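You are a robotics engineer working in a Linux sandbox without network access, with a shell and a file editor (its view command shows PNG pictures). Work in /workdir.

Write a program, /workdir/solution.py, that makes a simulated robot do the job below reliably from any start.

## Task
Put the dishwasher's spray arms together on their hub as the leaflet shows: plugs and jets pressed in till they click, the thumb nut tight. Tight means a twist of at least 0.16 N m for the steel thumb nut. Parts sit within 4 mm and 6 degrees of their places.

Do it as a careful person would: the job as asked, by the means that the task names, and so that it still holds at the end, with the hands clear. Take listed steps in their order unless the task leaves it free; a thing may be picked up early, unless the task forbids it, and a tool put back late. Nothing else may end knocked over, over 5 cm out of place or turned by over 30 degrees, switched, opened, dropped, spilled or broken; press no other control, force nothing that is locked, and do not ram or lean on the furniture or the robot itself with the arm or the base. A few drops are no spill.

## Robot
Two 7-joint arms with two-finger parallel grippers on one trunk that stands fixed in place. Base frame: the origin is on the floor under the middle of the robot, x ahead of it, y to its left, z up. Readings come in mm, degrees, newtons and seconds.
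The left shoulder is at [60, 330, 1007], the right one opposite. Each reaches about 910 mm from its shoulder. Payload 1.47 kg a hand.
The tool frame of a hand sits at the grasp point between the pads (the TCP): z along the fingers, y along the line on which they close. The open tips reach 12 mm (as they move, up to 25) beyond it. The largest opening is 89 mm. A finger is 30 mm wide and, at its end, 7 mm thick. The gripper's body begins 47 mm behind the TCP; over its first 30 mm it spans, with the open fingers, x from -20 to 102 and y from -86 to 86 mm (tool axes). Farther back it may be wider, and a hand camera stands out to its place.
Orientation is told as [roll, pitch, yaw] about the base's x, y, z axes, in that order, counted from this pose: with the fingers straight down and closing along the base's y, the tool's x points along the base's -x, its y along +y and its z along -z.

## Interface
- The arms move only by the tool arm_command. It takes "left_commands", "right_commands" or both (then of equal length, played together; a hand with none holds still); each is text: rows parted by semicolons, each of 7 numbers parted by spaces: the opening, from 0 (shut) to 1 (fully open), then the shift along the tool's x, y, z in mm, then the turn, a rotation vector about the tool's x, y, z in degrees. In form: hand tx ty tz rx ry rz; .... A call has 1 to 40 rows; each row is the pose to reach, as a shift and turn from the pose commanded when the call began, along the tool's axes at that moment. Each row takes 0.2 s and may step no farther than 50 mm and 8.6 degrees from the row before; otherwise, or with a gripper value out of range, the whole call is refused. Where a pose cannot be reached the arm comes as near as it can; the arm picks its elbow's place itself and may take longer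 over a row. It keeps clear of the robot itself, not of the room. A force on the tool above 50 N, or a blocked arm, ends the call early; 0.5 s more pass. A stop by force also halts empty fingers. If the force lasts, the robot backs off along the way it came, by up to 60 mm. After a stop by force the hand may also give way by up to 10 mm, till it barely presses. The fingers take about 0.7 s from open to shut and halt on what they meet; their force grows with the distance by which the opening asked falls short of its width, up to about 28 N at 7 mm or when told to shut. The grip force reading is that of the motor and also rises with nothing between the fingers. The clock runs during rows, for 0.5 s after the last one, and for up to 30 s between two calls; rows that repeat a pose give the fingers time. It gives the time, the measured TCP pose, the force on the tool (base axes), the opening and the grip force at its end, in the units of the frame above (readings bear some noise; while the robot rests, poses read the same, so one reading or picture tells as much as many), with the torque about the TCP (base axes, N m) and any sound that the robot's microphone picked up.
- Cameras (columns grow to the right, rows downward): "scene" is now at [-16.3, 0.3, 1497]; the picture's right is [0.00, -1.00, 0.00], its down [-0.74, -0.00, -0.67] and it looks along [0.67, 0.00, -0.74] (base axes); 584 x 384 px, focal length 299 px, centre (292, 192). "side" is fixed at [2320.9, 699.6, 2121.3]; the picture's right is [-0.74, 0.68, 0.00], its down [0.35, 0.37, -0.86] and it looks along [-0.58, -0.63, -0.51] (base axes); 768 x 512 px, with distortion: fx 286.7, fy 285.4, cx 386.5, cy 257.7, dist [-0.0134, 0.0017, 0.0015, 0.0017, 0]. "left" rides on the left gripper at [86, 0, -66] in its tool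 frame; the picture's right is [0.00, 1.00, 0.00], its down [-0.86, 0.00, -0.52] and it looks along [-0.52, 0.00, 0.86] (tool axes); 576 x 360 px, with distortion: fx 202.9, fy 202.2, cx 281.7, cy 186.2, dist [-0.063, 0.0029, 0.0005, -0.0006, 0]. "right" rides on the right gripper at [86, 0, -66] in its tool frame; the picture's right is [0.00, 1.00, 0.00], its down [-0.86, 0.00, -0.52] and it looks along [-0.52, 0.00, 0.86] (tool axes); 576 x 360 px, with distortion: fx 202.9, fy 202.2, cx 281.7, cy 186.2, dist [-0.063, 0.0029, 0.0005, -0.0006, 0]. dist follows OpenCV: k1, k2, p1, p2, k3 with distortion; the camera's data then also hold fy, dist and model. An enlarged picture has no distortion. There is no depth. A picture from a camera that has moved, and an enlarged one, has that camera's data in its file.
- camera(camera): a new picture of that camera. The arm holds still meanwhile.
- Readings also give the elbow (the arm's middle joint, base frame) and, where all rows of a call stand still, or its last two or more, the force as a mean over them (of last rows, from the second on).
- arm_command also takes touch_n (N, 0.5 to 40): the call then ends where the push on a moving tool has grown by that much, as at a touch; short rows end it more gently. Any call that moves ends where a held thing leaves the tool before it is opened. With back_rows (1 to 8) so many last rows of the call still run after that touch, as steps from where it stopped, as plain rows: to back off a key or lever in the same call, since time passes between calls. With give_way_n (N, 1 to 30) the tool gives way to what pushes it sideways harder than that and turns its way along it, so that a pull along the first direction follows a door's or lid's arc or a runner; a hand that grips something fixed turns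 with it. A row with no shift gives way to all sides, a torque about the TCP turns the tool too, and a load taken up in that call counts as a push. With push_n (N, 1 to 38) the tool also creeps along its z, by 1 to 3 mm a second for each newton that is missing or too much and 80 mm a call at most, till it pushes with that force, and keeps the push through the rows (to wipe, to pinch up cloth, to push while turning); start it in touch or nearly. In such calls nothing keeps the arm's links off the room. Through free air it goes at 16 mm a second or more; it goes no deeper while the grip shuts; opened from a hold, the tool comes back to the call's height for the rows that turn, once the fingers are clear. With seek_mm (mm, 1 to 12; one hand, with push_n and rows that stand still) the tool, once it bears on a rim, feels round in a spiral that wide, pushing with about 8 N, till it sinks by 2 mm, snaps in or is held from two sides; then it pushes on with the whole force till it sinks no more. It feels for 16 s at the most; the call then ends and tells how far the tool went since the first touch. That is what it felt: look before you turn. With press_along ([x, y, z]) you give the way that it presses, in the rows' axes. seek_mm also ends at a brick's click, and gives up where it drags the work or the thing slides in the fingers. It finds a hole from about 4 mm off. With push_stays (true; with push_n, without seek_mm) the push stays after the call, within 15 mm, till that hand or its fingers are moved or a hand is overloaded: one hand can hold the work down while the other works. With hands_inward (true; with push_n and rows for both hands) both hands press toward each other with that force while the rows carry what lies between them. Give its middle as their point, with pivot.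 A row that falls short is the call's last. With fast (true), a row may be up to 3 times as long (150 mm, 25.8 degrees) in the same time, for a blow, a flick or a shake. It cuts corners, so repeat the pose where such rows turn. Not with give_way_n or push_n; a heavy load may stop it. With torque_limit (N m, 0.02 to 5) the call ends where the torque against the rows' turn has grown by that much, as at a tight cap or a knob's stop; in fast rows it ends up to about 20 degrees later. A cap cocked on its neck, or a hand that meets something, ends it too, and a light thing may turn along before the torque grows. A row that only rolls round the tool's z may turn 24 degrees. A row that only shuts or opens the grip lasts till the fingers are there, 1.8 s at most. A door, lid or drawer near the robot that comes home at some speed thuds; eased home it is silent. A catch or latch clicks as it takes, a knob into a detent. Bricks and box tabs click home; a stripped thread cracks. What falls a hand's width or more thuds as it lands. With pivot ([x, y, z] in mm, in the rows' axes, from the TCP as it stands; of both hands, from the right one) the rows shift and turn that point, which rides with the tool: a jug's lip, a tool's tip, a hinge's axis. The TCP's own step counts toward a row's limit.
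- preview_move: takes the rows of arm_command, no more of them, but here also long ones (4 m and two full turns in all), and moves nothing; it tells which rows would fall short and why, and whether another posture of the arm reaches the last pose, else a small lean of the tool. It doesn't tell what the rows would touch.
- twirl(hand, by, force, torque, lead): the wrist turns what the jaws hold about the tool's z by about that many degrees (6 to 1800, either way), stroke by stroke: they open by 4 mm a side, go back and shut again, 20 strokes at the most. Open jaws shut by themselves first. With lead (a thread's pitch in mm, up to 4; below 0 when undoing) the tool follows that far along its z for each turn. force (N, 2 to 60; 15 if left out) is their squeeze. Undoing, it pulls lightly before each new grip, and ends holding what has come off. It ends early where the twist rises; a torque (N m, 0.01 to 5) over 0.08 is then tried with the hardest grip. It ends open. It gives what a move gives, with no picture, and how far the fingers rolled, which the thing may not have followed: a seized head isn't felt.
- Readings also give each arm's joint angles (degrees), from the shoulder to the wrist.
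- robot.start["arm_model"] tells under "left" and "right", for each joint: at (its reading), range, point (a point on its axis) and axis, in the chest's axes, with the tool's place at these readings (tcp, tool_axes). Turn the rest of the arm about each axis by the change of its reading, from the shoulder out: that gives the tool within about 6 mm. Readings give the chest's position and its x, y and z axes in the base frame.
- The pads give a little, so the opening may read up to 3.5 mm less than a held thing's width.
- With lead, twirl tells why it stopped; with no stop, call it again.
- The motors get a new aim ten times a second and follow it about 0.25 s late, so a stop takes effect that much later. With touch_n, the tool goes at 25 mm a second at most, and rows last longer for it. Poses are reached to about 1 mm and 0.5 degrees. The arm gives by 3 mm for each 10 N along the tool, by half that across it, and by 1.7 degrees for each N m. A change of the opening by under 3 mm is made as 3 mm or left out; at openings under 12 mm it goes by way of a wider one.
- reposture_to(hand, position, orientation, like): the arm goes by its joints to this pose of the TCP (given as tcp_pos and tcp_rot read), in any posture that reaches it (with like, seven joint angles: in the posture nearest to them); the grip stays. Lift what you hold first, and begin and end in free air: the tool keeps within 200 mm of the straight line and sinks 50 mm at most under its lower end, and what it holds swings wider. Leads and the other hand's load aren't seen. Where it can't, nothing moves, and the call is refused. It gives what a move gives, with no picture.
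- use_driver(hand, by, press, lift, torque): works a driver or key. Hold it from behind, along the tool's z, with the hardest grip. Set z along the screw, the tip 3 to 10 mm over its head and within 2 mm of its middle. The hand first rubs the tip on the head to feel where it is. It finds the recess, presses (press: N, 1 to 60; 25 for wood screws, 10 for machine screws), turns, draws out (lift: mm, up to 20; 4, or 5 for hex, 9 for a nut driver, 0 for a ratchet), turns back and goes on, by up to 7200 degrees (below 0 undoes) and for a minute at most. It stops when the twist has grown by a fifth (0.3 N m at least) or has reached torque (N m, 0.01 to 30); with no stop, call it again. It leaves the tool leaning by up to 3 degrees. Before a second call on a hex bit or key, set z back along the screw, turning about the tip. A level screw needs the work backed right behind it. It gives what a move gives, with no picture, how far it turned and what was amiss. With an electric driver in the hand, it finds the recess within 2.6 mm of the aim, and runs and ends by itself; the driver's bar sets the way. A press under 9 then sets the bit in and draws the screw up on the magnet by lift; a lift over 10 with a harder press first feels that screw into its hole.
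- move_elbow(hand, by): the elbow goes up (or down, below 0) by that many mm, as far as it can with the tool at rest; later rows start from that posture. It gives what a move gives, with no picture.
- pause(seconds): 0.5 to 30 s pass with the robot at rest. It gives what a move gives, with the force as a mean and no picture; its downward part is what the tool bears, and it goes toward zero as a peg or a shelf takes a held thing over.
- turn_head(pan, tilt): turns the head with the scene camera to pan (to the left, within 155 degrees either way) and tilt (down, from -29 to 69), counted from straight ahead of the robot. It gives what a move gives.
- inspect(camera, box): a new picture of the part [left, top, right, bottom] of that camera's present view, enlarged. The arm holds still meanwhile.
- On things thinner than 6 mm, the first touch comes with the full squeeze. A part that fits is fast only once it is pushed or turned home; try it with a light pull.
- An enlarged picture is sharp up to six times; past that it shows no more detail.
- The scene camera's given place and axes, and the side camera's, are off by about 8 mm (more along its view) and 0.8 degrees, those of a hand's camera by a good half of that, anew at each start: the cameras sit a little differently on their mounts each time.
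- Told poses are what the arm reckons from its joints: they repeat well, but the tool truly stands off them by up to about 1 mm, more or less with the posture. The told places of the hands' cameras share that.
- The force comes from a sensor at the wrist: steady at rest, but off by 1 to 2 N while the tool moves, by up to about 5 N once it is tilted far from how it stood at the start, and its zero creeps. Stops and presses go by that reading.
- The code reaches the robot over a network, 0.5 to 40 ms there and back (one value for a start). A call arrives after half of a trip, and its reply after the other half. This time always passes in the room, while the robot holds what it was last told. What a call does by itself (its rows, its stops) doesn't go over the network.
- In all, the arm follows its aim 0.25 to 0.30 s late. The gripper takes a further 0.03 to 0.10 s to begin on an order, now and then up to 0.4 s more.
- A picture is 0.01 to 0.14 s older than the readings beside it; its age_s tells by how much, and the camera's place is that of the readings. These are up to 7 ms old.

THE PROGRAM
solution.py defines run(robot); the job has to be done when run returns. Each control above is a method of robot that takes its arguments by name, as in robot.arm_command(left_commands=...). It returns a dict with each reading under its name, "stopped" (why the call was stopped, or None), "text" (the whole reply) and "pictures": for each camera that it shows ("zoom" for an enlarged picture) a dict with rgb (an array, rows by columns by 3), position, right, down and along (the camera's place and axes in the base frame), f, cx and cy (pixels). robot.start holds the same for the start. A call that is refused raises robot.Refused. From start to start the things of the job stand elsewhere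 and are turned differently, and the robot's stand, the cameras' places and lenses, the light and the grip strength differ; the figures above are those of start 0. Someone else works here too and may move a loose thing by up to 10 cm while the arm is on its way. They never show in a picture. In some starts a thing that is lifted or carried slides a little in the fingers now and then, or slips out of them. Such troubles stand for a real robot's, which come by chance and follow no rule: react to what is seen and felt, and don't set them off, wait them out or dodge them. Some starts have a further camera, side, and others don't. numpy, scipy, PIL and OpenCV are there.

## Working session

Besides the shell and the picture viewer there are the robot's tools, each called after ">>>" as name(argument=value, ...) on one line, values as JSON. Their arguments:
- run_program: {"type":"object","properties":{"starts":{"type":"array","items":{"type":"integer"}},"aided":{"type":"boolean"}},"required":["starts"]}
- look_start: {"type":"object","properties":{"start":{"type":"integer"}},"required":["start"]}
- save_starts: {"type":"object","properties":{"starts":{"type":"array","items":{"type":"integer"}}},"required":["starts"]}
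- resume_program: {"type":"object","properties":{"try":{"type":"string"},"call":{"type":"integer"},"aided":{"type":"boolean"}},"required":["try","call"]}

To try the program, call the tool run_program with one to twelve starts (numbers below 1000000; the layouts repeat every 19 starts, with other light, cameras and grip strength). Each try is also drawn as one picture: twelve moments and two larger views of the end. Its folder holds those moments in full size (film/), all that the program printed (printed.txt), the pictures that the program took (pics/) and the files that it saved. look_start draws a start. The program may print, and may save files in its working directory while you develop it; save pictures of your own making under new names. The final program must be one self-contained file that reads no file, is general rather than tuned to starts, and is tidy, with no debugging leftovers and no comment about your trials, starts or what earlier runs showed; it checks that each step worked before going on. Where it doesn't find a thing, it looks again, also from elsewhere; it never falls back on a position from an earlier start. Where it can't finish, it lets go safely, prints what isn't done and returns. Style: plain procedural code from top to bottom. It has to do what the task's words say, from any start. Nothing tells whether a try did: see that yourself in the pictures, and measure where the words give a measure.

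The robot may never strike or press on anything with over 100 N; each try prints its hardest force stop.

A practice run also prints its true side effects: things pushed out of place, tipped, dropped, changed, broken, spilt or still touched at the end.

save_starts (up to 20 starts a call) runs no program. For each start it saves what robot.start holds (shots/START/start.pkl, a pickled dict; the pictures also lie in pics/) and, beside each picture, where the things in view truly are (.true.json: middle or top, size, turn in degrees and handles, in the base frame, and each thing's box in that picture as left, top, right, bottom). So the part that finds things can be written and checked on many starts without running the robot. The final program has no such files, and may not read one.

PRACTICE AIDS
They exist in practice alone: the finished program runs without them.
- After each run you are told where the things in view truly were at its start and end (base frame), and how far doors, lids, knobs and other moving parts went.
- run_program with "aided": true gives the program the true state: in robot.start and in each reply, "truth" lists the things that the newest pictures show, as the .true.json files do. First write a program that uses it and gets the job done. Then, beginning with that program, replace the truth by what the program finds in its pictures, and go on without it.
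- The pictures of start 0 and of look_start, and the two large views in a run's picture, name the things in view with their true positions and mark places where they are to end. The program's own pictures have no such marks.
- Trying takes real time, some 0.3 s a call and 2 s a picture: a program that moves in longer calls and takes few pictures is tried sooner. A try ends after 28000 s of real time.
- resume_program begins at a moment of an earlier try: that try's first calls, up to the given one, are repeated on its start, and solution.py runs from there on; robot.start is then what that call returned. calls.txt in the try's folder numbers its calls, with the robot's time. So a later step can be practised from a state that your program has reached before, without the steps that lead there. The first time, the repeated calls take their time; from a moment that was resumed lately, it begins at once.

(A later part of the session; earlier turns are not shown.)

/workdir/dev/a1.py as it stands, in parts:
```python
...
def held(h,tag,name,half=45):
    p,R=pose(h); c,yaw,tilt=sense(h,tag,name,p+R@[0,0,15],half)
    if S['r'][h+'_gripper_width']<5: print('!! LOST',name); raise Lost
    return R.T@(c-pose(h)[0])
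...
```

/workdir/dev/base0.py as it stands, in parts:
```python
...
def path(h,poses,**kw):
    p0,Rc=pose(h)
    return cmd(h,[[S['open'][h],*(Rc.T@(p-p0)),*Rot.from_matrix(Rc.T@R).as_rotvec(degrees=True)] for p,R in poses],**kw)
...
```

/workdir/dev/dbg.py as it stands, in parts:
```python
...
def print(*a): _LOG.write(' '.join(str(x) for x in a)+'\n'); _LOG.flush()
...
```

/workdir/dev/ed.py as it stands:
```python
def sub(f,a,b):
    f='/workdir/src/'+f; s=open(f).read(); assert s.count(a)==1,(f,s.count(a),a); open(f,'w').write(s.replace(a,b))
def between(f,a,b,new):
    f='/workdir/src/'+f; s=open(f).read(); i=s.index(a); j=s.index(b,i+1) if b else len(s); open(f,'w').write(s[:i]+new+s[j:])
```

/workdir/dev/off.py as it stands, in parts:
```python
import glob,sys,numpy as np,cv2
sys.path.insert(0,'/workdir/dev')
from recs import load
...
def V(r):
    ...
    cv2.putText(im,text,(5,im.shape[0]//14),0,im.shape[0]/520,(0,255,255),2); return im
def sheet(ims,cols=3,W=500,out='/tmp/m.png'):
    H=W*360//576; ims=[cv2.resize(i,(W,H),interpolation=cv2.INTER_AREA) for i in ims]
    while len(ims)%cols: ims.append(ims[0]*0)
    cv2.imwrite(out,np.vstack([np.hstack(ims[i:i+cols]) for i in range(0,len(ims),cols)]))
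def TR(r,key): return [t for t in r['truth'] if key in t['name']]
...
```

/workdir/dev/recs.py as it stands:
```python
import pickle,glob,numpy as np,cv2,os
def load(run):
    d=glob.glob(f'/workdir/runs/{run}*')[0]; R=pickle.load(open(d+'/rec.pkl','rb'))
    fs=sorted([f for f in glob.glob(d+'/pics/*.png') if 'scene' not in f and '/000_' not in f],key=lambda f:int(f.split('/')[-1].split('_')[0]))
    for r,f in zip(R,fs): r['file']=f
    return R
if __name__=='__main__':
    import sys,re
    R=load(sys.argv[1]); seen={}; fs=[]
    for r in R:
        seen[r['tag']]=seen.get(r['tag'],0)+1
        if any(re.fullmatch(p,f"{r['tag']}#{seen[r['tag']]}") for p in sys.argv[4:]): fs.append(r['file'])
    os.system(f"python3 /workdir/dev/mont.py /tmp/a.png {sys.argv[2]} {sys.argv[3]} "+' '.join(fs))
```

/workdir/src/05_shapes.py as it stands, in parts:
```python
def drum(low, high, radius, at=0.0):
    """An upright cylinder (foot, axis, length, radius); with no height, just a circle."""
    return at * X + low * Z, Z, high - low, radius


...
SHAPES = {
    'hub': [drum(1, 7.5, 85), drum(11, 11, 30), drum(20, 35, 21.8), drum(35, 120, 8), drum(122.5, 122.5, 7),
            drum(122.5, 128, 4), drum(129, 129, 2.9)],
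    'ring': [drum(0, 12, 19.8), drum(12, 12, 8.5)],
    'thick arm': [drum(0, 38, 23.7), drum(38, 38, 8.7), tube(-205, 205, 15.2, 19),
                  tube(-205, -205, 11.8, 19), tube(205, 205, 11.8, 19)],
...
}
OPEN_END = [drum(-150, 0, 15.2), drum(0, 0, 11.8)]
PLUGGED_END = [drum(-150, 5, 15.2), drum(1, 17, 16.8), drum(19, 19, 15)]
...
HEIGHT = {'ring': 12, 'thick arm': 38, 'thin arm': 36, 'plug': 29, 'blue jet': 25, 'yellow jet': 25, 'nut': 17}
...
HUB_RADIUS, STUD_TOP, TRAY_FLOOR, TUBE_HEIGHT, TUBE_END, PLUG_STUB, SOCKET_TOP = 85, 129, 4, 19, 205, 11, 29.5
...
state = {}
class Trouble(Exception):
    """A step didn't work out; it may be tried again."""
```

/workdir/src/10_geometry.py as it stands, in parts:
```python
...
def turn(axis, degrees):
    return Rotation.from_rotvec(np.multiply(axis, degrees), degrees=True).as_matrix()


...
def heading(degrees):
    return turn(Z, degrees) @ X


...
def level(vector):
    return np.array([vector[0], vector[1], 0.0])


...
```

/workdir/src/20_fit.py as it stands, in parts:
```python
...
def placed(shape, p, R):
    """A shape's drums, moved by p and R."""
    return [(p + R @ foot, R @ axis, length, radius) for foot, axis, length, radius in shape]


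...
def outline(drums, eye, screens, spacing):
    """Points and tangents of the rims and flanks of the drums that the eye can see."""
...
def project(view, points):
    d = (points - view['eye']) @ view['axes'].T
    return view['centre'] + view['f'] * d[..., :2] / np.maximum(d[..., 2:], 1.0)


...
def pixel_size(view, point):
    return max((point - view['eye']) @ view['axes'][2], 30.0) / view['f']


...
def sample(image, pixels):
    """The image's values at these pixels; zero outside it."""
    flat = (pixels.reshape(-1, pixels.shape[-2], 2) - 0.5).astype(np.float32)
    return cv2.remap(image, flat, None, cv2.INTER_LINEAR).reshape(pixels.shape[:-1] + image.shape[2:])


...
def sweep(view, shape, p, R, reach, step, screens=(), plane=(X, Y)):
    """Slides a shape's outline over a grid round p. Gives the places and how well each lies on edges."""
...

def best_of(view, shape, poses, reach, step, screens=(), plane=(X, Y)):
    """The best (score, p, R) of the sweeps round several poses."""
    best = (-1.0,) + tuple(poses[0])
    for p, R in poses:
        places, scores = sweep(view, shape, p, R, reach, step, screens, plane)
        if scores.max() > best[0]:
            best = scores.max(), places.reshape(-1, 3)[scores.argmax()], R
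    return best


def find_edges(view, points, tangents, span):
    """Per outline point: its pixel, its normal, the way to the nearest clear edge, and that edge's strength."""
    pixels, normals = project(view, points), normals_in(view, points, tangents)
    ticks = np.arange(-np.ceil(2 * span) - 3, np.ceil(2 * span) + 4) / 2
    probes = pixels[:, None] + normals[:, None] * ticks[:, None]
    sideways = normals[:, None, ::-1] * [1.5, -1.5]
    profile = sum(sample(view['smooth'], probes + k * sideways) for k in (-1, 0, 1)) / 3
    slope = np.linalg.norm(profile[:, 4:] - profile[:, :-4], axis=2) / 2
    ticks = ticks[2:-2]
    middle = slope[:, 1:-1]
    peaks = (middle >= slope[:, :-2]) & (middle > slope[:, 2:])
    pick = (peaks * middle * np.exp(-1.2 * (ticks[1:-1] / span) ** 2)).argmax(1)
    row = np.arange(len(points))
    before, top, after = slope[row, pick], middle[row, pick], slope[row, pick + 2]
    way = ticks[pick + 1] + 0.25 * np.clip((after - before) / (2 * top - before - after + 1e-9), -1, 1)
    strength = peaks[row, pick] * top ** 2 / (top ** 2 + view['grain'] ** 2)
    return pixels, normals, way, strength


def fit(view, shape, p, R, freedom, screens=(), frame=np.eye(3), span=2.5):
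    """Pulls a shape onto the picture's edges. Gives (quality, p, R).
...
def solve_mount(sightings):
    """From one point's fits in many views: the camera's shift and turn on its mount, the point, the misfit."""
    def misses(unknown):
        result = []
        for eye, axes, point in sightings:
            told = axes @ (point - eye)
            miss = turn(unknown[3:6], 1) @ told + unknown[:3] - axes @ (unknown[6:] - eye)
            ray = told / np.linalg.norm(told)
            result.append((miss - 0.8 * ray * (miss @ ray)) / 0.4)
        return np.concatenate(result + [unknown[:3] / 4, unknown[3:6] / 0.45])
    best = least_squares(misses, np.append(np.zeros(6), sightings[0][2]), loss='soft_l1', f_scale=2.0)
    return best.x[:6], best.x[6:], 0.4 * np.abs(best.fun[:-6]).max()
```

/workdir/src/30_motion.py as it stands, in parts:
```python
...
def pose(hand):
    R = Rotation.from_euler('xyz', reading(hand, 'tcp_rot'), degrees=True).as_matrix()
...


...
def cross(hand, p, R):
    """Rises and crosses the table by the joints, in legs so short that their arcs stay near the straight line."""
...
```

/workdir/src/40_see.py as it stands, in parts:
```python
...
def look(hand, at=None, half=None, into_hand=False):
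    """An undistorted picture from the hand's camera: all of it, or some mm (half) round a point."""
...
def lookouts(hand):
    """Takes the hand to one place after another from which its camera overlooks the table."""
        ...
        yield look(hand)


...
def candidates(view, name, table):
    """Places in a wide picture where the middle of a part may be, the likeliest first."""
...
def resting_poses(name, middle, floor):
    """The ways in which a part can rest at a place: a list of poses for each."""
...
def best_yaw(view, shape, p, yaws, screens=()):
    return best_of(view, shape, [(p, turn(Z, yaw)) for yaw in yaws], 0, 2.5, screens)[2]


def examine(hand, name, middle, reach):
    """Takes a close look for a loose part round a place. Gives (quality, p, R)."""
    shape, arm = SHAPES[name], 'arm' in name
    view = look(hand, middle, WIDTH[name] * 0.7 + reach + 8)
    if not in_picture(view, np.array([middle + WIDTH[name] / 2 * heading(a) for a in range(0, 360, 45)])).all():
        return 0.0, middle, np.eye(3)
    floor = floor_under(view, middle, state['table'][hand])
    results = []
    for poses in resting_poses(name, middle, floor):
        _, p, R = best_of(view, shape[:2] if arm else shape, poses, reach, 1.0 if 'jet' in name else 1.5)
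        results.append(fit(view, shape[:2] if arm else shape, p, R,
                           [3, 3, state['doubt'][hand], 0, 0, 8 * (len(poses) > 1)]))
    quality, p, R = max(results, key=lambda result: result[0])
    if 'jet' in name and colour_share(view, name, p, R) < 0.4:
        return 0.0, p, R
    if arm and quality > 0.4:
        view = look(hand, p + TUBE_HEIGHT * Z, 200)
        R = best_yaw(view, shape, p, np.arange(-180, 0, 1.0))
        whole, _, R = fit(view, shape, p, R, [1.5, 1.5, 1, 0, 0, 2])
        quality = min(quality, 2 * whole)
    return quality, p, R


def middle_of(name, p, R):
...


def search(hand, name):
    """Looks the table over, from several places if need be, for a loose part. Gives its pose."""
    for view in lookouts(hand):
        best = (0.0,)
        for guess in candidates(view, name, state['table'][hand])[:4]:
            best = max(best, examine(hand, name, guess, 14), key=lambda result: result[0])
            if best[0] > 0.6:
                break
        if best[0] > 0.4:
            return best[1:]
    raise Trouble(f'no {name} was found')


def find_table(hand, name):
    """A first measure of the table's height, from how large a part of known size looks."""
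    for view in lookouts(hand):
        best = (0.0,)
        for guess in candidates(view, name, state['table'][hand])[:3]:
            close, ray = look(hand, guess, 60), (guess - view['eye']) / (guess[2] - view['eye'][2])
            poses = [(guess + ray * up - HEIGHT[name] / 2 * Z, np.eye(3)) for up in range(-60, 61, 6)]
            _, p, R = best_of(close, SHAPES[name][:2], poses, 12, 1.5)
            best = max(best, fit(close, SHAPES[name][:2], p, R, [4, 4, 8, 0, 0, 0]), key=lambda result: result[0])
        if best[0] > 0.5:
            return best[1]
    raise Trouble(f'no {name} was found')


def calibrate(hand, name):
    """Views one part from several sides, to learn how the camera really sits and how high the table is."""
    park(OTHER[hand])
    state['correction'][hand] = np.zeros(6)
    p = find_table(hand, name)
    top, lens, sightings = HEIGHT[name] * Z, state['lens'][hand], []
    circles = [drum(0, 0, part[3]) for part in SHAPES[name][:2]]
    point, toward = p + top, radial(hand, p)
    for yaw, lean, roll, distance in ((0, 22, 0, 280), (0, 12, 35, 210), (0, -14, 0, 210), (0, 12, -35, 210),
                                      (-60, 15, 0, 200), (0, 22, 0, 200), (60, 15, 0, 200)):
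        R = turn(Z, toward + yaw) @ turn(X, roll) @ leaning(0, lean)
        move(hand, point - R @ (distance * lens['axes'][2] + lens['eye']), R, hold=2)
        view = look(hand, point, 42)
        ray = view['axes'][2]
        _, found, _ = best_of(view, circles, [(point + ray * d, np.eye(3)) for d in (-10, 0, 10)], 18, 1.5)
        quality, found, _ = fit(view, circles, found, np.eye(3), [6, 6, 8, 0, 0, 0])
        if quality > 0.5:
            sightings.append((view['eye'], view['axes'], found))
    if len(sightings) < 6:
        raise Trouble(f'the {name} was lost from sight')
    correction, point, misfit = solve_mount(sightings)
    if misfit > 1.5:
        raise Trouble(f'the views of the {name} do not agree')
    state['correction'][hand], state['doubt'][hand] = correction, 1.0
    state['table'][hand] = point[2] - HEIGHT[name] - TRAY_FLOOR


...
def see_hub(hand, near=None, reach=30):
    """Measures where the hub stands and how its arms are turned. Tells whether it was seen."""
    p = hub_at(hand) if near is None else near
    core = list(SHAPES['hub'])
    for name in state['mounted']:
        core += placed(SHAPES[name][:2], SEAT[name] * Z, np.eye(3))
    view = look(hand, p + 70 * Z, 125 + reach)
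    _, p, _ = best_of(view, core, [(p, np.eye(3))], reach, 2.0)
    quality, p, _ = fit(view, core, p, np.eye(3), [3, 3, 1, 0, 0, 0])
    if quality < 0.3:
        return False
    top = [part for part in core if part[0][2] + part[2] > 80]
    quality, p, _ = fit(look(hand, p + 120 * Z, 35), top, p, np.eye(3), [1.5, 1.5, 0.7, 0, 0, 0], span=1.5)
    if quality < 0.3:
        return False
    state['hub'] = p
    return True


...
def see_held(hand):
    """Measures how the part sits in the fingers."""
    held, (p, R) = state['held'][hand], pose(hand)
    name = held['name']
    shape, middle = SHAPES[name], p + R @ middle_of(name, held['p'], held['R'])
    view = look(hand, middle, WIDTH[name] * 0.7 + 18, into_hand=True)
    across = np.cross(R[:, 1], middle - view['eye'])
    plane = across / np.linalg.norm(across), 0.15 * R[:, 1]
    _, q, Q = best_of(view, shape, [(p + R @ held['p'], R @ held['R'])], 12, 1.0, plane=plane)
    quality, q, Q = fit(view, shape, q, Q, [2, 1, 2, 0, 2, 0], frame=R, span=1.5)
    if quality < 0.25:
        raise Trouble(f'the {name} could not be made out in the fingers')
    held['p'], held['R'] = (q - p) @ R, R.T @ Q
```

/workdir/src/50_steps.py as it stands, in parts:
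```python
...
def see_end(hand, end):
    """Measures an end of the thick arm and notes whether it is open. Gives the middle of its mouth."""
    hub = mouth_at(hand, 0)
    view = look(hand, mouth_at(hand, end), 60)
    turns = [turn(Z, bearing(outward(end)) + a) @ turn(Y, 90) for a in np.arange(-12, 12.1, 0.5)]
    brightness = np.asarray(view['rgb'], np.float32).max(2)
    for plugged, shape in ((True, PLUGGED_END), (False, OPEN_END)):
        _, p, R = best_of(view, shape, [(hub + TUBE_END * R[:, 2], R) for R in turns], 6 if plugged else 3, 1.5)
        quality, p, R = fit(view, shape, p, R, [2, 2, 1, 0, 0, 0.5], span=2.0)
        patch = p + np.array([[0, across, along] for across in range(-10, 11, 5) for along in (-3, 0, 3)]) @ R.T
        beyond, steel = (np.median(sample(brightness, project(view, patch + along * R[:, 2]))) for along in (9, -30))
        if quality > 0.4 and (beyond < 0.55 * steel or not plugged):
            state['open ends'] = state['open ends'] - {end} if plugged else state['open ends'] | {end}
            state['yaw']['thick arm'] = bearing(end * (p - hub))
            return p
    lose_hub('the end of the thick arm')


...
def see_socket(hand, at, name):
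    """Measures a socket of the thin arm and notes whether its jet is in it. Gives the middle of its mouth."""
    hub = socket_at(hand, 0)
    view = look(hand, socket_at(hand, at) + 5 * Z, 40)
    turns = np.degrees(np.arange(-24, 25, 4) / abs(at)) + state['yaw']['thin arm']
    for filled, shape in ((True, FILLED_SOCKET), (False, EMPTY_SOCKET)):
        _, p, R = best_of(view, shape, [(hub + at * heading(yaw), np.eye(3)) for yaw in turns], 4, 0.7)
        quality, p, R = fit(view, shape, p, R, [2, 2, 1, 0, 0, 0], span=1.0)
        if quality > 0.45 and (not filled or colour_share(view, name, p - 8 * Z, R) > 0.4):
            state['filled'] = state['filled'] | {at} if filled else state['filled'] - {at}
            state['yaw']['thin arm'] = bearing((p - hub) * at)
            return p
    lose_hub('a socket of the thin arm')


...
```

```bash
cd /workdir && cp -r src /tmp/src_033 && mkdir -p bak && cp -r src bak/src_033 && cat > /tmp/e.py <<'EOF'
import sys; sys.path.insert(0,'/workdir/dev')
from ed import *
between('20_fit.py','def best_of(','def find_edges(','''def likeliest(view, shape, poses, reach, step, screens=(), plane=(X, Y)):
    """Sweeps round several poses. Gives the best (p, R) of each, the best of all first."""
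    results = []
    for p, R in poses:
        places, scores = sweep(view, shape, p, R, reach, step, screens, plane)
        results.append((scores.max(), places.reshape(-1, 3)[scores.argmax()], R))
    return [result[1:] for result in sorted(results, key=lambda result: -result[0])]


def best(results):
    """Of several fits (quality, p, R), the one of the highest quality."""
    return max(results, key=lambda result: result[0])


''')
sub('20_fit.py','''    best = least_squares(misses, np.append(np.zeros(6), sightings[0][2]), loss='soft_l1', f_scale=2.0)
    return best.x[:6], best.x[6:], 0.4 * np.abs(best.fun[:-6]).max()''','''    solved = least_squares(misses, np.append(np.zeros(6), sightings[0][2]), loss='soft_l1', f_scale=2.0)
    return solved.x[:6], solved.x[6:], 0.4 * np.abs(solved.fun[:-6]).max()''')
sub('40_see.py',"return best_of(view, shape, [(p, turn(Z, yaw)) for yaw in yaws], 0, 2.5, screens)[2]","return likeliest(view, shape, [(p, turn(Z, yaw)) for yaw in yaws], 0, 2.5, screens)[0][1]")
sub('40_see.py','''    results = []
    for poses in resting_poses(name, middle, floor):
        _, p, R = best_of(view, shape[:2] if arm else shape, poses, reach, 1.0 if 'jet' in name else 1.5)
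        results.append(fit(view, shape[:2] if arm else shape, p, R,
                           [3, 3, state['doubt'][hand], 0, 0, 8 * (len(poses) > 1)]))
    quality, p, R = max(results, key=lambda result: result[0])
''','''    core = shape[:2] if arm else shape
    quality, p, R = best(fit(view, core, p, R, [3, 3, state['doubt'][hand], 0, 0, 8 * (len(poses) > 1)])
                         for poses in resting_poses(name, middle, floor)
                         for p, R in likeliest(view, core, poses, reach, 1.0 if 'jet' in name else 1.5)[:10])
''')
between('40_see.py','def search(hand','def calibrate(','''def search(hand, name):
    """Looks the table over, from several places if need be, for a loose part. Gives its pose."""
    results = [(0.0,)]
    for view in lookouts(hand):
        for guess in candidates(view, name, state['table'][hand])[:4]:
            results.append(examine(hand, name, guess, 14))
            if results[-1][0] > 0.56:
                return results[-1][1:]
    if best(results)[0] > 0.4:
        return best(results)[1:]
    raise Trouble(f'no {name} was found')


def find_table(hand, name):
    """A first measure of the table's height, from how large a part of known size looks."""
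    for view in lookouts(hand):
        results = [(0.0,)]
        for guess in candidates(view, name, state['table'][hand])[:3]:
            close, ray = look(hand, guess, 60), (guess - view['eye']) / (guess[2] - view['eye'][2])
            poses = [(guess + ray * up - HEIGHT[name] / 2 * Z, np.eye(3)) for up in range(-60, 61, 6)]
            results += [fit(close, SHAPES[name][:2], p, R, [4, 4, 8, 0, 0, 0])
                        for p, R in likeliest(close, SHAPES[name][:2], poses, 12, 1.5)[:2]]
        if best(results)[0] > 0.5:
            return best(results)[1]
    raise Trouble(f'no {name} was found')


''')
sub('40_see.py','''        _, found, _ = best_of(view, circles, [(point + ray * d, np.eye(3)) for d in (-10, 0, 10)], 18, 1.5)
''','''        found, _ = likeliest(view, circles, [(point + ray * d, np.eye(3)) for d in (-10, 0, 10)], 18, 1.5)[0]
''')
sub('40_see.py',"_, p, _ = best_of(view, core, [(p, np.eye(3))], reach, 2.0)","p, _ = likeliest(view, core, [(p, np.eye(3))], reach, 2.0)[0]")
sub('40_see.py',"_, q, Q = best_of(view, shape, [(p + R @ held['p'], R @ held['R'])], 12, 1.0, plane=plane)","q, Q = likeliest(view, shape, [(p + R @ held['p'], R @ held['R'])], 12, 1.0, plane=plane)[0]")
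sub('50_steps.py','''        _, p, R = best_of(view, shape, [(hub + TUBE_END * R[:, 2], R) for R in turns], 6 if plugged else 3, 1.5)
        quality, p, R = fit(view, shape, p, R, [2, 2, 1, 0, 0, 0.5], span=2.0)
''','''        guesses = likeliest(view, shape, [(hub + TUBE_END * R[:, 2], R) for R in turns], 6 if plugged else 3, 1.5)
        quality, p, R = best(fit(view, shape, p, R, [2, 2, 1, 0, 0, 0.5], span=2.0) for p, R in guesses)
''')
sub('50_steps.py',"np.arange(-12, 12.1, 0.5)]","np.arange(-12, 12.1, 1.0)]")
sub('50_steps.py','''        _, p, R = best_of(view, shape, [(hub + at * heading(yaw), np.eye(3)) for yaw in turns], 4, 0.7)
        quality, p, R = fit(view, shape, p, R, [2, 2, 1, 0, 0, 0], span=1.0)
''','''        guesses = likeliest(view, shape, [(hub + at * heading(yaw), np.eye(3)) for yaw in turns], 4, 0.7)
        quality, p, R = best(fit(view, shape, p, R, [2, 2, 1, 0, 0, 0], span=1.0) for p, R in guesses[:5])
''')
EOF
python3 /tmp/e.py; grep -n best_of src/*.py
cat > dev/t_end.py <<'EOF'
import sys,time; sys.path.insert(0,'/workdir/dev')
exec(open('/workdir/dev/off.py').read().split("if __name__")[0])
import os,copy
runs=[os.path.basename(d) for d in sorted(glob.glob('/workdir/runs/0*')) if os.path.basename(d)[:3] in sys.argv[1].split(',')]
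if len(sys.argv)>2: exec(sys.argv[2])
Q=[]
_best=best
def best(r):
    r=list(r); o=_best(r); Q.append((round(float(o[0]),2), round(float(max([x[0] for x in r if np.linalg.norm(x[1]-o[1])>4] or [0])),2))); return o
out=[]
for run in runs:
    R=load(run)
    for i,r in enumerate(R):
        if r['tag']!='see_end' or not r['fits']: continue
        state.clear(); state.update(copy.deepcopy(r['state'])); v=V(r); look=lambda *a,**k:v
        h=r['h']; end=1 if (r['fits'][0]['p0']-state['hub'])[1]<0 else -1
        T=TR(r,'wash')
        Q.clear(); t=time.time()
        try: o=see_end(h,end)
        except Trouble: o=None
        if not T: continue
        e=None if o is None else o-T[0]['centre']-end*205*heading(T[0]['yaw'])
        plugged=end not in state['open ends']
        tp=any(np.linalg.norm(np.array(x['centre'])-T[0]['centre']-end*210*heading(T[0]['yaw']))<10 for x in TR(r,'plug'))
        bad=e is None or np.linalg.norm(e[:2])>3.5 or plugged!=tp
        out.append((h,end,plugged,Q[-1][0],Q[-1][1],bad))
        if bad or Q[-1][0]-Q[-1][1]<0.1: print(run,i,h,end,plugged,tp,Q,e,'BAD' if bad else '',round(time.time()-t,1))
for k in sorted({o[:3] for o in out}):
    a=np.array([o[3:] for o in out if o[:3]==k],float); print(k,len(a),'q min/mean',a[:,0].min(),a[:,0].mean().round(2),'2nd max',a[:,1].max(),'bad',a[:,2].sum())
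EOF
time python3 dev/t_end.py 027,028,029,033
```

```text
029_start12 68 right -1 False False [(0.25, 0.2), (0.64, 0.35)] [-3.19 -1.68 -1.33] BAD 0.4
('left', -1, True) 24 q min/mean 0.67 0.69 2nd max 0.29 bad 0.0
('right', -1, False) 27 q min/mean 0.6 0.64 2nd max 0.41 bad 1.0
('right', 1, False) 34 q min/mean 0.56 0.68 2nd max 0.58 bad 0.0
('right', 1, True) 24 q min/mean 0.64 0.74 2nd max 0.42 bad 0.0
real	0m41.244s
user	0m40.954s
sys	0m0.184s
```

```bash
cd /workdir && cat > /tmp/g.py <<'EOF'
import sys; sys.path.insert(0,'/workdir/dev')
exec(open('/workdir/dev/off.py').read().split("if __name__")[0])
for run,idx in (('033_start102',[77,84]),('033_start110',[60,73]),('033_start101',[61,68])):
    R=load(run)
    for i in idx:
        r=R[i]; v=V(r); f=max(r['fits'],key=lambda x:x['q']); p,Q=f['p'],f['R']
        e=v['eye']-p; n=e-(e@Q[:,2])*Q[:,2]; n/=np.linalg.norm(n); s=np.cross(Q[:,2],n)
        al=np.arange(-40,-3,0.25)
        pts=np.array([[p+a*Q[:,2]+15.2*(np.cos(t)*n+np.sin(t)*s) for t in np.linspace(-.8,.8,9)] for a in al])
        b=sample(v['tone'].mean(2),project(v,pts)).mean(1); d=b-cv2.blur(b[None],(15,1))[0]
        print(run,i,al[d.argmin()],d.min().round(3))
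EOF
python3 /tmp/g.py
```

```text
033_start102 77 -15.25 -0.126
033_start102 84 -15.5 -0.067
033_start110 60 -15.5 -0.173
033_start110 73 -15.75 -0.069
033_start101 61 -15.5 -0.048
033_start101 68 -15.0 -0.097
```

```bash
cd /workdir && time python3 dev/t_end.py 027,028,029,033 "OPEN_END=[drum(-150,0,15.2),drum(-15.4,-15.4,15.2),drum(0,0,11.8)]"
cat > dev/t_ex.py <<'EOF'
import sys,time; sys.path.insert(0,'/workdir/dev')
exec(open('/workdir/dev/off.py').read().split("if __name__")[0])
import os,copy
runs=[os.path.basename(d) for d in sorted(glob.glob('/workdir/runs/0*')) if os.path.basename(d)[:3] in sys.argv[1].split(',')]
NM={'ring':'ring','thick arm':'thick','thin arm':'thin','plug':'plug','blue jet':'blue','yellow jet':'yellow','nut':'nut'}
rng=np.random.default_rng(0); out=[]
for run in runs:
    R=load(run)
    for i,r in enumerate(R):
        if r['tag']!='examine' or not r['fits']: continue
        sh=r['fits'][0]['shape']
        names=[n for n in NM if len(sh)==len(SHAPES[n]) and all(abs(a[3]-b[3])<.01 and abs(a[2]-b[2])<.01 for a,b in zip(sh,SHAPES[n]))]
        if not names or 'arm' in names[0]: continue
        state.clear(); state.update(copy.deepcopy(r['state'])); v=V(r); look=lambda *a,**k:v
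        f=max(r['fits'],key=lambda x:x['q']); mid=middle_of(names[0],f['p'],f['R'])
        T=[(np.linalg.norm(np.array(t['centre'])-mid),n,t) for n in names for t in TR(r,NM[n])]
        d,name,t=min(T,key=lambda x:x[0]) if T else (99,names[0],None)
        t0=time.time(); q,p,Q=examine(r['h'],name,mid+level(rng.uniform(-4,4,3)),14); t0=time.time()-t0
        real=d<15
        e=middle_of(name,p,Q)-t['centre'] if real else None
        bad=real and (np.linalg.norm(e[:2])>2.5 or abs(e[2]+2)>2.5 or abs(np.degrees(np.arccos(Q[2,2]))-t['tilt'])>20)
        out.append((name.split()[-1],r['up'][0],real,q,bad,t0))
        if bad or (real and q<0.56) or (not real and q>0.45): print(run,i,name,r['up'][0],real,round(q,2),e,Q[:,2],'BAD' if bad else '')
for k in sorted({o[:3] for o in out}):
    a=np.array([o[3:] for o in out if o[:3]==k],float); print(k,len(a),'q min/mean/max',a[:,0].min().round(2),a[:,0].mean().round(2),a[:,0].max().round(2),'bad',a[:,1].sum(),'t',a[:,2].mean().round(2))
EOF
time python3 dev/t_ex.py 027,028,029,033
```

```text
029_start12 68 right -1 False False [(0.25, 0.2), (0.63, 0.34)] [-3.24 -1.67 -1.28] BAD 0.5
('left', -1, True) 24 q min/mean 0.67 0.69 2nd max 0.29 bad 0.0
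('right', -1, False) 27 q min/mean 0.59 0.63 2nd max 0.43 bad 1.0
('right', 1, False) 34 q min/mean 0.58 0.71 2nd max 0.51 bad 0.0
('right', 1, True) 24 q min/mean 0.64 0.74 2nd max 0.42 bad 0.0
027_start0 119 nut g True 0.44 [-0.23 -1.93 -3.12] [0. 0. 1.] 
027_start0 123 nut g True 0.43 [ 1.11 -1.72 -3.  ] [0. 0. 1.] 
027_start0 124 nut g True 0.42 [ 0.85 -1.51 -2.89] [0. 0. 1.] 
027_start1 65 plug g True 0.45 [-0.21 -2.14 -3.18] [0.05 1.   0.  ] 
027_start1 95 blue jet g True 0.7 [-1.71 -2.51 -2.73] [0. 0. 1.] BAD
027_start1 111 yellow jet g True 0.75 [-1.76 -1.94 -2.65] [0. 0. 1.] BAD
027_start1 127 nut g True 0.44 [-0.71 -1.17 -3.78] [0. 0. 1.] 
027_start1 131 nut g True 0.46 [-0.11 -0.91 -3.63] [0. 0. 1.] 
027_start1 132 nut g True 0.54 [-0.31 -0.28 -2.62] [0. 0. 1.] 
027_start2 66 plug g False 0.49 None [-0.96 -0.26  0.  ] 
027_start2 122 nut g True 0.47 [ 0.16 -1.29 -2.53] [0. 0. 1.] 
027_start2 126 nut g True 0.47 [-0.12 -0.37 -2.18] [0. 0. 1.] 
027_start2 127 nut g True 0.45 [-0.16 -0.36 -2.03] [0. 0. 1.] 
027_start4 131 nut g True 0.48 [ 2.13 -0.97 -3.24] [0. 0. 1.] 
028_start2 119 nut g True 0.45 [ 0.4  -0.06 -2.17] [0. 0. 1.] 
028_start2 123 nut g True 0.46 [ 0.33 -0.14 -1.96] [0. 0. 1.] 
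028_start2 124 nut g True 0.47 [-0.12 -0.3  -1.94] [0. 0. 1.] 
028_start6 64 plug g True 0.55 [ 0.26 -0.97 -3.  ] [-0.08 -1.    0.  ] 
028_start6 123 nut g True 0.44 [-0.2  -1.81 -3.21] [0. 0. 1.] 
028_start6 127 nut g True 0.43 [ 0.06 -1.3  -3.4 ] [0. 0. 1.] 
028_start6 128 nut g True 0.43 [-0.3  -0.67 -3.13] [0. 0. 1.] 
029_start11 121 nut g True 0.45 [ 0.4  -0.24 -2.66] [0. 0. 1.] 
029_start11 125 nut g True 0.47 [ 0.63  0.73 -2.5 ] [0. 0. 1.] 
029_start11 126 nut g True 0.55 [ 0.29  0.88 -1.72] [0. 0. 1.] 
029_start12 120 nut g True 0.46 [ 0.2   0.03 -2.68] [0. 0. 1.] 
029_start12 124 nut g True 0.5 [-0.25  0.36 -2.27] [0. 0. 1.] 
029_start12 125 nut g True 0.54 [-0.26  0.55 -1.73] [0. 0. 1.] 
029_start13 119 nut g True 0.45 [ 0.56  0.9  -3.38] [0. 0. 1.] 
029_start13 123 nut g True 0.5 [ 0.42  0.89 -3.21] [0. 0. 1.] 
029_start5 131 nut g True 0.45 [ 1.46  0.19 -3.06] [0. 0. 1.] 
029_start5 135 nut g True 0.48 [ 1.5  -0.98 -3.05] [0. 0. 1.] 
029_start5 136 nut g True 0.5 [ 1.05 -0.52 -1.98] [0. 0. 1.] 
029_start7 98 blue jet g True 0.77 [-1.02 -2.57 -1.75] [0. 0. 1.] BAD
029_start7 137 nut g True 0.46 [-0.09 -0.66 -2.8 ] [0. 0. 1.] 
029_start7 141 nut g True 0.51 [ 0.93  0.23 -2.73] [0. 0. 1.] 
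029_start7 142 nut g True 0.54 [ 0.83  0.48 -1.98] [0. 0. 1.] 
029_start8 123 nut g True 0.44 [ 1.19  0.95 -2.59] [0. 0. 1.] 
029_start8 127 nut g True 0.47 [ 0.89  0.75 -2.59] [0. 0. 1.] 
029_start8 128 nut g True 0.49 [ 0.83  0.69 -2.54] [0. 0. 1.] 
033_start101 123 nut g True 0.49 [-0.15  0.13 -3.03] [0. 0. 1.] 
033_start101 127 nut g True 0.46 [ 0.01  0.07 -3.04] [0. 0. 1.] 
033_start101 128 nut g True 0.44 [ 0.1   0.37 -2.95] [0. 0. 1.] 
033_start102 137 nut g True 0.44 [ 0.78 -0.54 -2.65] [0. 0. 1.] 
033_start102 141 nut g True 0.52 [ 1.04 -0.62 -2.7 ] [0. 0. 1.] 
033_start102 142 nut g True 0.49 [ 0.27 -0.63 -1.85] [0. 0. 1.] 
033_start103 127 nut g True 0.45 [ 0.44  0.07 -3.21] [0. 0. 1.] 
033_start103 131 nut g True 0.48 [ 1.04 -0.03 -2.86] [0. 0. 1.] 
033_start103 132 nut g True 0.53 [ 0.18 -0.06 -2.14] [0. 0. 1.] 
033_start104 127 nut g True 0.5 [ 0.53 -0.6  -2.5 ] [0. 0. 1.] 
033_start104 128 nut g True 0.56 [ 0.3  -0.39 -1.36] [0. 0. 1.] 
033_start105 123 nut g True 0.55 [-0.15  0.38 -1.66] [0. 0. 1.] 
033_start105 127 nut g True 0.45 [ 0.65 -0.45 -1.4 ] [0. 0. 1.] 
033_start105 128 nut g True 0.55 [ 1.5  -0.85 -1.11] [0. 0. 1.] 
033_start106 65 plug g False 0.5 None [-0.96 -0.26  0.  ] 
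033_start106 70 plug g False 0.49 None [-0.96 -0.26  0.  ] 
033_start106 77 plug g False 0.5 None [0.97 0.23 0.  ] 
033_start106 80 plug g True 0.57 [ 2.82 -0.35 -1.78] [0.19 0.98 0.  ] BAD
033_start106 82 plug g False 0.51 None [-0.96 -0.26  0.  ] 
033_start106 146 nut g True 0.45 [ 0.8  -0.6  -2.45] [0. 0. 1.] 
033_start106 150 nut g True 0.46 [ 0.71  0.02 -2.49] [0. 0. 1.] 
033_start106 151 nut g True 0.46 [ 0.09  0.35 -1.4 ] [0. 0. 1.] 
033_start107 122 nut g True 0.5 [-0.28  0.44 -3.19] [0. 0. 1.] 
033_start107 126 nut g True 0.52 [ 0.52  0.02 -3.34] [0. 0. 1.] 
033_start107 127 nut g True 0.52 [-0.11  0.09 -2.27] [0. 0. 1.] 
033_start108 104 blue jet g False 0.46 None [-0.62  0.78  0.  ] 
033_start108 130 nut g True 0.44 [ 0.11 -0.98 -2.72] [0. 0. 1.] 
033_start108 134 nut g True 0.51 [ 0.56 -1.56 -3.01] [0. 0. 1.] 
033_start109 120 nut g True 0.48 [-0.2   0.88 -2.72] [0. 0. 1.] 
033_start109 124 nut g True 0.49 [ 0.47  0.55 -2.85] [0. 0. 1.] 
033_start110 129 nut g True 0.47 [-0.06 -0.51 -2.58] [0. 0. 1.] 
033_start110 133 nut g True 0.44 [ 0.23 -1.46 -2.3 ] [0. 0. 1.] 
033_start110 134 nut g True 0.45 [ 0.16 -1.41 -2.35] [0. 0. 1.] 
033_start111 121 nut g True 0.48 [ 1.09 -0.08 -2.8 ] [0. 0. 1.] 
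033_start111 125 nut g True 0.5 [ 0.6   0.25 -2.42] [0. 0. 1.] 
033_start111 126 nut g True 0.5 [ 0.57  0.36 -2.1 ] [0. 0. 1.] 
033_start112 66 plug g False 0.5 None [-0.96 -0.27  0.  ] 
033_start112 72 plug g False 0.51 None [-0.96 -0.27  0.  ] 
033_start112 78 plug g False 0.49 None [0.97 0.23 0.  ] 
033_start112 137 nut g True 0.47 [ 1.04 -0.51 -2.69] [0. 0. 1.] 
033_start112 141 nut g True 0.49 [ 0.54 -0.27 -2.68] [0. 0. 1.] 
033_start112 142 nut g True 0.51 [ 0.42  0.12 -1.62] [0. 0. 1.] 
('jet', 'g', np.False_) 6 q min/mean/max 0.37 0.43 0.46 bad 0.0 t 0.21
('jet', 'g', np.True_) 288 q min/mean/max 0.64 0.82 0.94 bad 3.0 t 0.24
('nut', 'g', np.False_) 141 q min/mean/max 0.0 0.22 0.36 bad 0.0 t 0.03
('nut', 'g', np.True_) 72 q min/mean/max 0.42 0.49 0.63 bad 0.0 t 0.03
('plug', 'g', np.False_) 60 q min/mean/max 0.19 0.31 0.51 bad 0.0 t 0.18
('plug', 'g', np.True_) 157 q min/mean/max 0.45 0.7 0.79 bad 1.0 t 0.21
('ring', 'g', np.True_) 78 q min/mean/max 0.81 0.93 0.96 bad 0.0 t 0.03
real	0m42.176s
user	0m42.155s
sys	0m0.184s

real	2m16.311s
user	2m13.248s
sys	0m1.659s
```

```bash
cd /workdir && cat > /tmp/e.py <<'EOF'
import sys; sys.path.insert(0,'/workdir/dev')
from ed import *
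sub('05_shapes.py',"OPEN_END = [drum(-150, 0, 15.2), drum(0, 0, 11.8)]","OPEN_END = [drum(-150, 0, 15.2), drum(-15.4, -15.4, 15.2), drum(0, 0, 11.8)]")
EOF
python3 /tmp/e.py; cat > /tmp/g.py <<'EOF'
import sys; sys.path.insert(0,'/workdir/dev')
exec(open('/workdir/dev/off.py').read().split("if __name__")[0])
ims=[]
for run,i in (('033_start110',129),('033_start110',133),('033_start110',134),('033_start101',123),('033_start101',127),('033_start101',128),('033_start106',146),('033_start106',151),('033_start106',152),('027_start1',65),('028_start6',64),('033_start106',80)):
    r=load(run)[i]; v=V(r); f=max(r['fits'],key=lambda x:x['q'])
    u=project(v,f['p']+8*f['R'][:,2]); s=26/pixel_size(v,f['p']); k=375/(2*s)
    M=np.array([[k,0,187-k*u[0]],[0,k,187-k*u[1]]]); im=cv2.warpAffine(np.ascontiguousarray(v['rgb'][:,:,::-1]),M,(375,375),flags=cv2.INTER_CUBIC)
    pts,_=outline(placed(f['shape'],f['p'],f['R']),v['eye'],(),3)
    for w in project(v,pts): w=M@[w[0]-.5,w[1]-.5,1]; cv2.circle(im,(int(w[0]),int(w[1])),1,(0,0,255),-1)
    cv2.putText(im,f"{f['q']:.2f}",(5,20),0,.7,(0,255,255),2); ims.append(im)
cv2.imwrite('/tmp/m.png',np.vstack([np.hstack(ims[i:i+4]) for i in range(0,12,4)]))
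EOF
python3 /tmp/g.py
```

```text
(no output)
```

View /tmp/m.png

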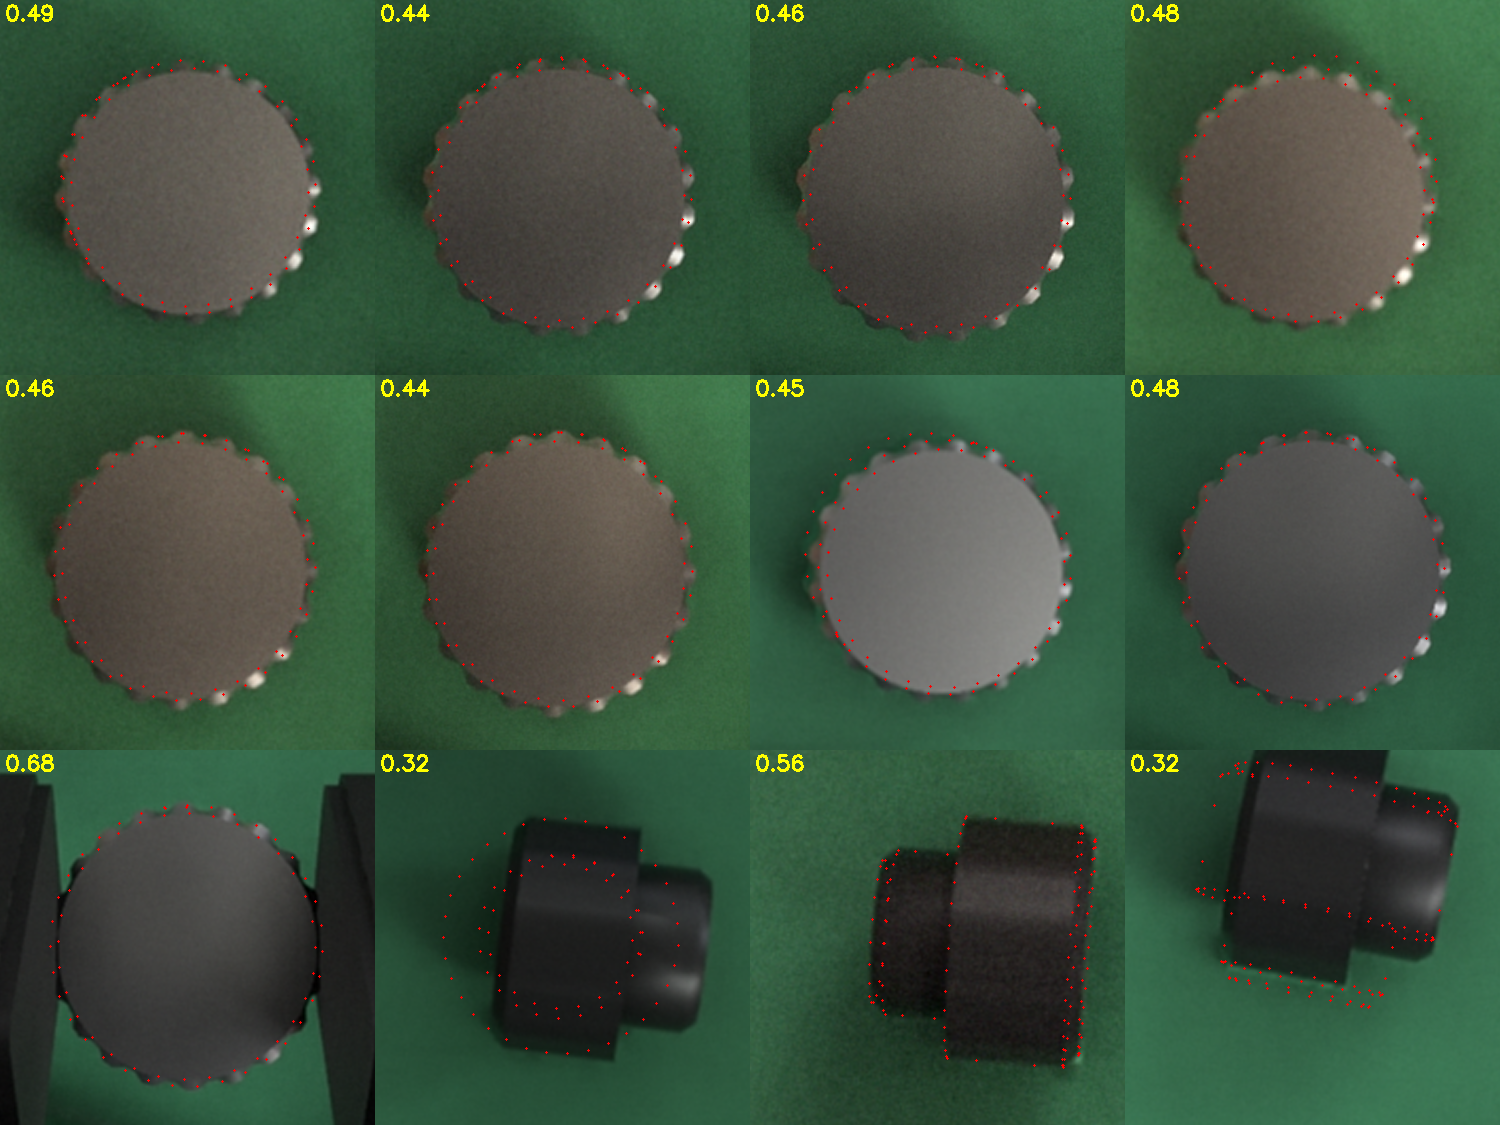

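```bash
cd /workdir && cat > dev/t_nut.py <<'EOF'
import sys,time; sys.path.insert(0,'/workdir/dev')
exec(open('/workdir/dev/off.py').read().split("if __name__")[0])
import os,copy
runs=[os.path.basename(d) for d in sorted(glob.glob('/workdir/runs/0*')) if os.path.basename(d)[:3] in ('027','028','029','033')]
data=[]
for run in runs:
    for i,r in enumerate(load(run)):
        if r['tag'] in('examine','see_held') and r['fits']:
            sh=r['fits'][0]['shape']
            if len(sh)==2 and abs(sh[0][3]-16.8)<.01:
                v=V(r); v['tone']=v['tone']; data.append((run,i,r,v))
print(len(data))
for spec in sys.argv[1:]:
    SHAPES['nut']=eval(spec); res={}
    for run,i,r,v in data:
        state.clear(); state.update(copy.deepcopy(r['state'])); look=lambda *a,**k:v; pose=lambda h:r['pose']
        f=max(r['fits'],key=lambda x:x['q']); mid=middle_of('nut',f['p'],f['R']); T=TR(r,'nut')
        real=bool(T) and np.linalg.norm(mid-T[0]['centre'])<15
        if r['tag']=='examine': q,p,Q=examine('right','nut',mid,14)
        else:
            Qs=[]; _f=fit
            def fit(*a,**k): o=_f(*a,**k); Qs.append(o); return o
            try: see_held('right')
            except Trouble: pass
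            fit=_f; q,p,Q=Qs[-1]
        e=middle_of('nut',p,Q)-T[0]['centre'] if real else np.zeros(3)
        res.setdefault((r['tag'],real),[]).append([q,*e]); v['fields'].clear()
    print(spec)
    for k,a in sorted(res.items()):
        a=np.array(a); print('   ',k,len(a),'q',a[:,0].min().round(2),a[:,0].mean().round(2),a[:,0].max().round(2),'err',a[:,1:].mean(0),a[:,1:].std(0))
EOF
time python3 dev/t_nut.py "[drum(0,15.5,16.8),drum(17,17,15.7)]" "[drum(0,16.8,16.2)]" "[drum(0,16.5,16.5)]" "[drum(0,17,15.9)]" "[drum(0,16.5,16.8)]"
```

```text
261
[drum(0,15.5,16.8),drum(17,17,15.7)]
    ('examine', np.False_) 141 q 0.13 0.23 0.34 err [0. 0. 0.] [0. 0. 0.]
    ('examine', np.True_) 72 q 0.43 0.49 0.62 err [ 0.41 -0.22 -2.54] [0.56 0.75 0.57]
    ('see_held', np.True_) 48 q 0.52 0.66 0.72 err [ 0.23  0.14 -1.28] [0.61 0.61 0.77]
[drum(0,16.8,16.2)]
    ('examine', np.False_) 141 q 0.13 0.25 0.38 err [0. 0. 0.] [0. 0. 0.]
    ('examine', np.True_) 72 q 0.45 0.61 0.75 err [ 0.21 -0.07 -2.96] [0.52 0.68 0.37]
    ('see_held', np.True_) 48 q 0.51 0.68 0.84 err [ 0.2  -0.   -2.05] [0.79 0.61 1.04]
[drum(0,16.5,16.5)]
    ('examine', np.False_) 141 q 0.13 0.25 0.38 err [0. 0. 0.] [0. 0. 0.]
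    ('examine', np.True_) 72 q 0.41 0.55 0.63 err [ 0.48 -0.41 -2.64] [0.59 0.73 0.39]
    ('see_held', np.True_) 48 q 0.5 0.67 0.82 err [ 0.3   0.16 -2.11] [0.74 0.74 1.12]
[drum(0,17,15.9)]
    ('examine', np.False_) 141 q 0.15 0.26 0.38 err [0. 0. 0.] [0. 0. 0.]
    ('examine', np.True_) 72 q 0.38 0.68 0.85 err [ 0.2   0.03 -2.49] [0.58 0.7  0.44]
    ('see_held', np.True_) 48 q 0.44 0.73 0.87 err [ 0.25  0.06 -1.77] [0.67 0.58 1.01]
[drum(0,16.5,16.8)]
    ('examine', np.False_) 141 q 0.14 0.24 0.38 err [0. 0. 0.] [0. 0. 0.]
    ('examine', np.True_) 72 q 0.44 0.55 0.65 err [ 0.62 -0.49 -2.88] [0.6  0.74 0.4 ]
    ('see_held', np.True_) 48 q 0.43 0.62 0.76 err [ 0.45  0.38 -2.56] [0.78 1.11 0.88]
real	0m44.682s
user	0m36.214s
sys	0m8.528s
```

```bash
cd /workdir && python3 dev/t_nut.py "[drum(0,17,16.05)]" "[drum(0,14,16.6),drum(17,17,15.95)]" "[drum(0,17,16.1),drum(0,6,16.6)]"
```

```text
261
[drum(0,17,16.05)]
    ('examine', np.False_) 141 q 0.13 0.25 0.37 err [0. 0. 0.] [0. 0. 0.]
    ('examine', np.True_) 72 q 0.42 0.68 0.84 err [ 0.18 -0.02 -3.  ] [0.55 0.68 0.45]
    ('see_held', np.True_) 48 q 0.51 0.71 0.84 err [ 0.17  0.05 -2.16] [0.66 0.59 0.96]
[drum(0,14,16.6),drum(17,17,15.95)]
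    ('examine', np.False_) 141 q 0.14 0.22 0.34 err [0. 0. 0.] [0. 0. 0.]
    ('examine', np.True_) 72 q 0.49 0.58 0.67 err [ 0.13 -0.03 -2.72] [0.54 0.67 0.43]
    ('see_held', np.True_) 48 q 0.58 0.66 0.75 err [ 0.1   0.14 -1.56] [0.62 0.58 0.83]
[drum(0,17,16.1),drum(0,6,16.6)]
    ('examine', np.False_) 141 q 0.16 0.24 0.39 err [0. 0. 0.] [0. 0. 0.]
    ('examine', np.True_) 72 q 0.4 0.58 0.73 err [ 0.12 -0.14 -3.04] [0.65 0.9  0.43]
    ('see_held', np.True_) 48 q 0.43 0.64 0.82 err [ 0.42  0.18 -1.83] [1.05 1.49 1.15]
```

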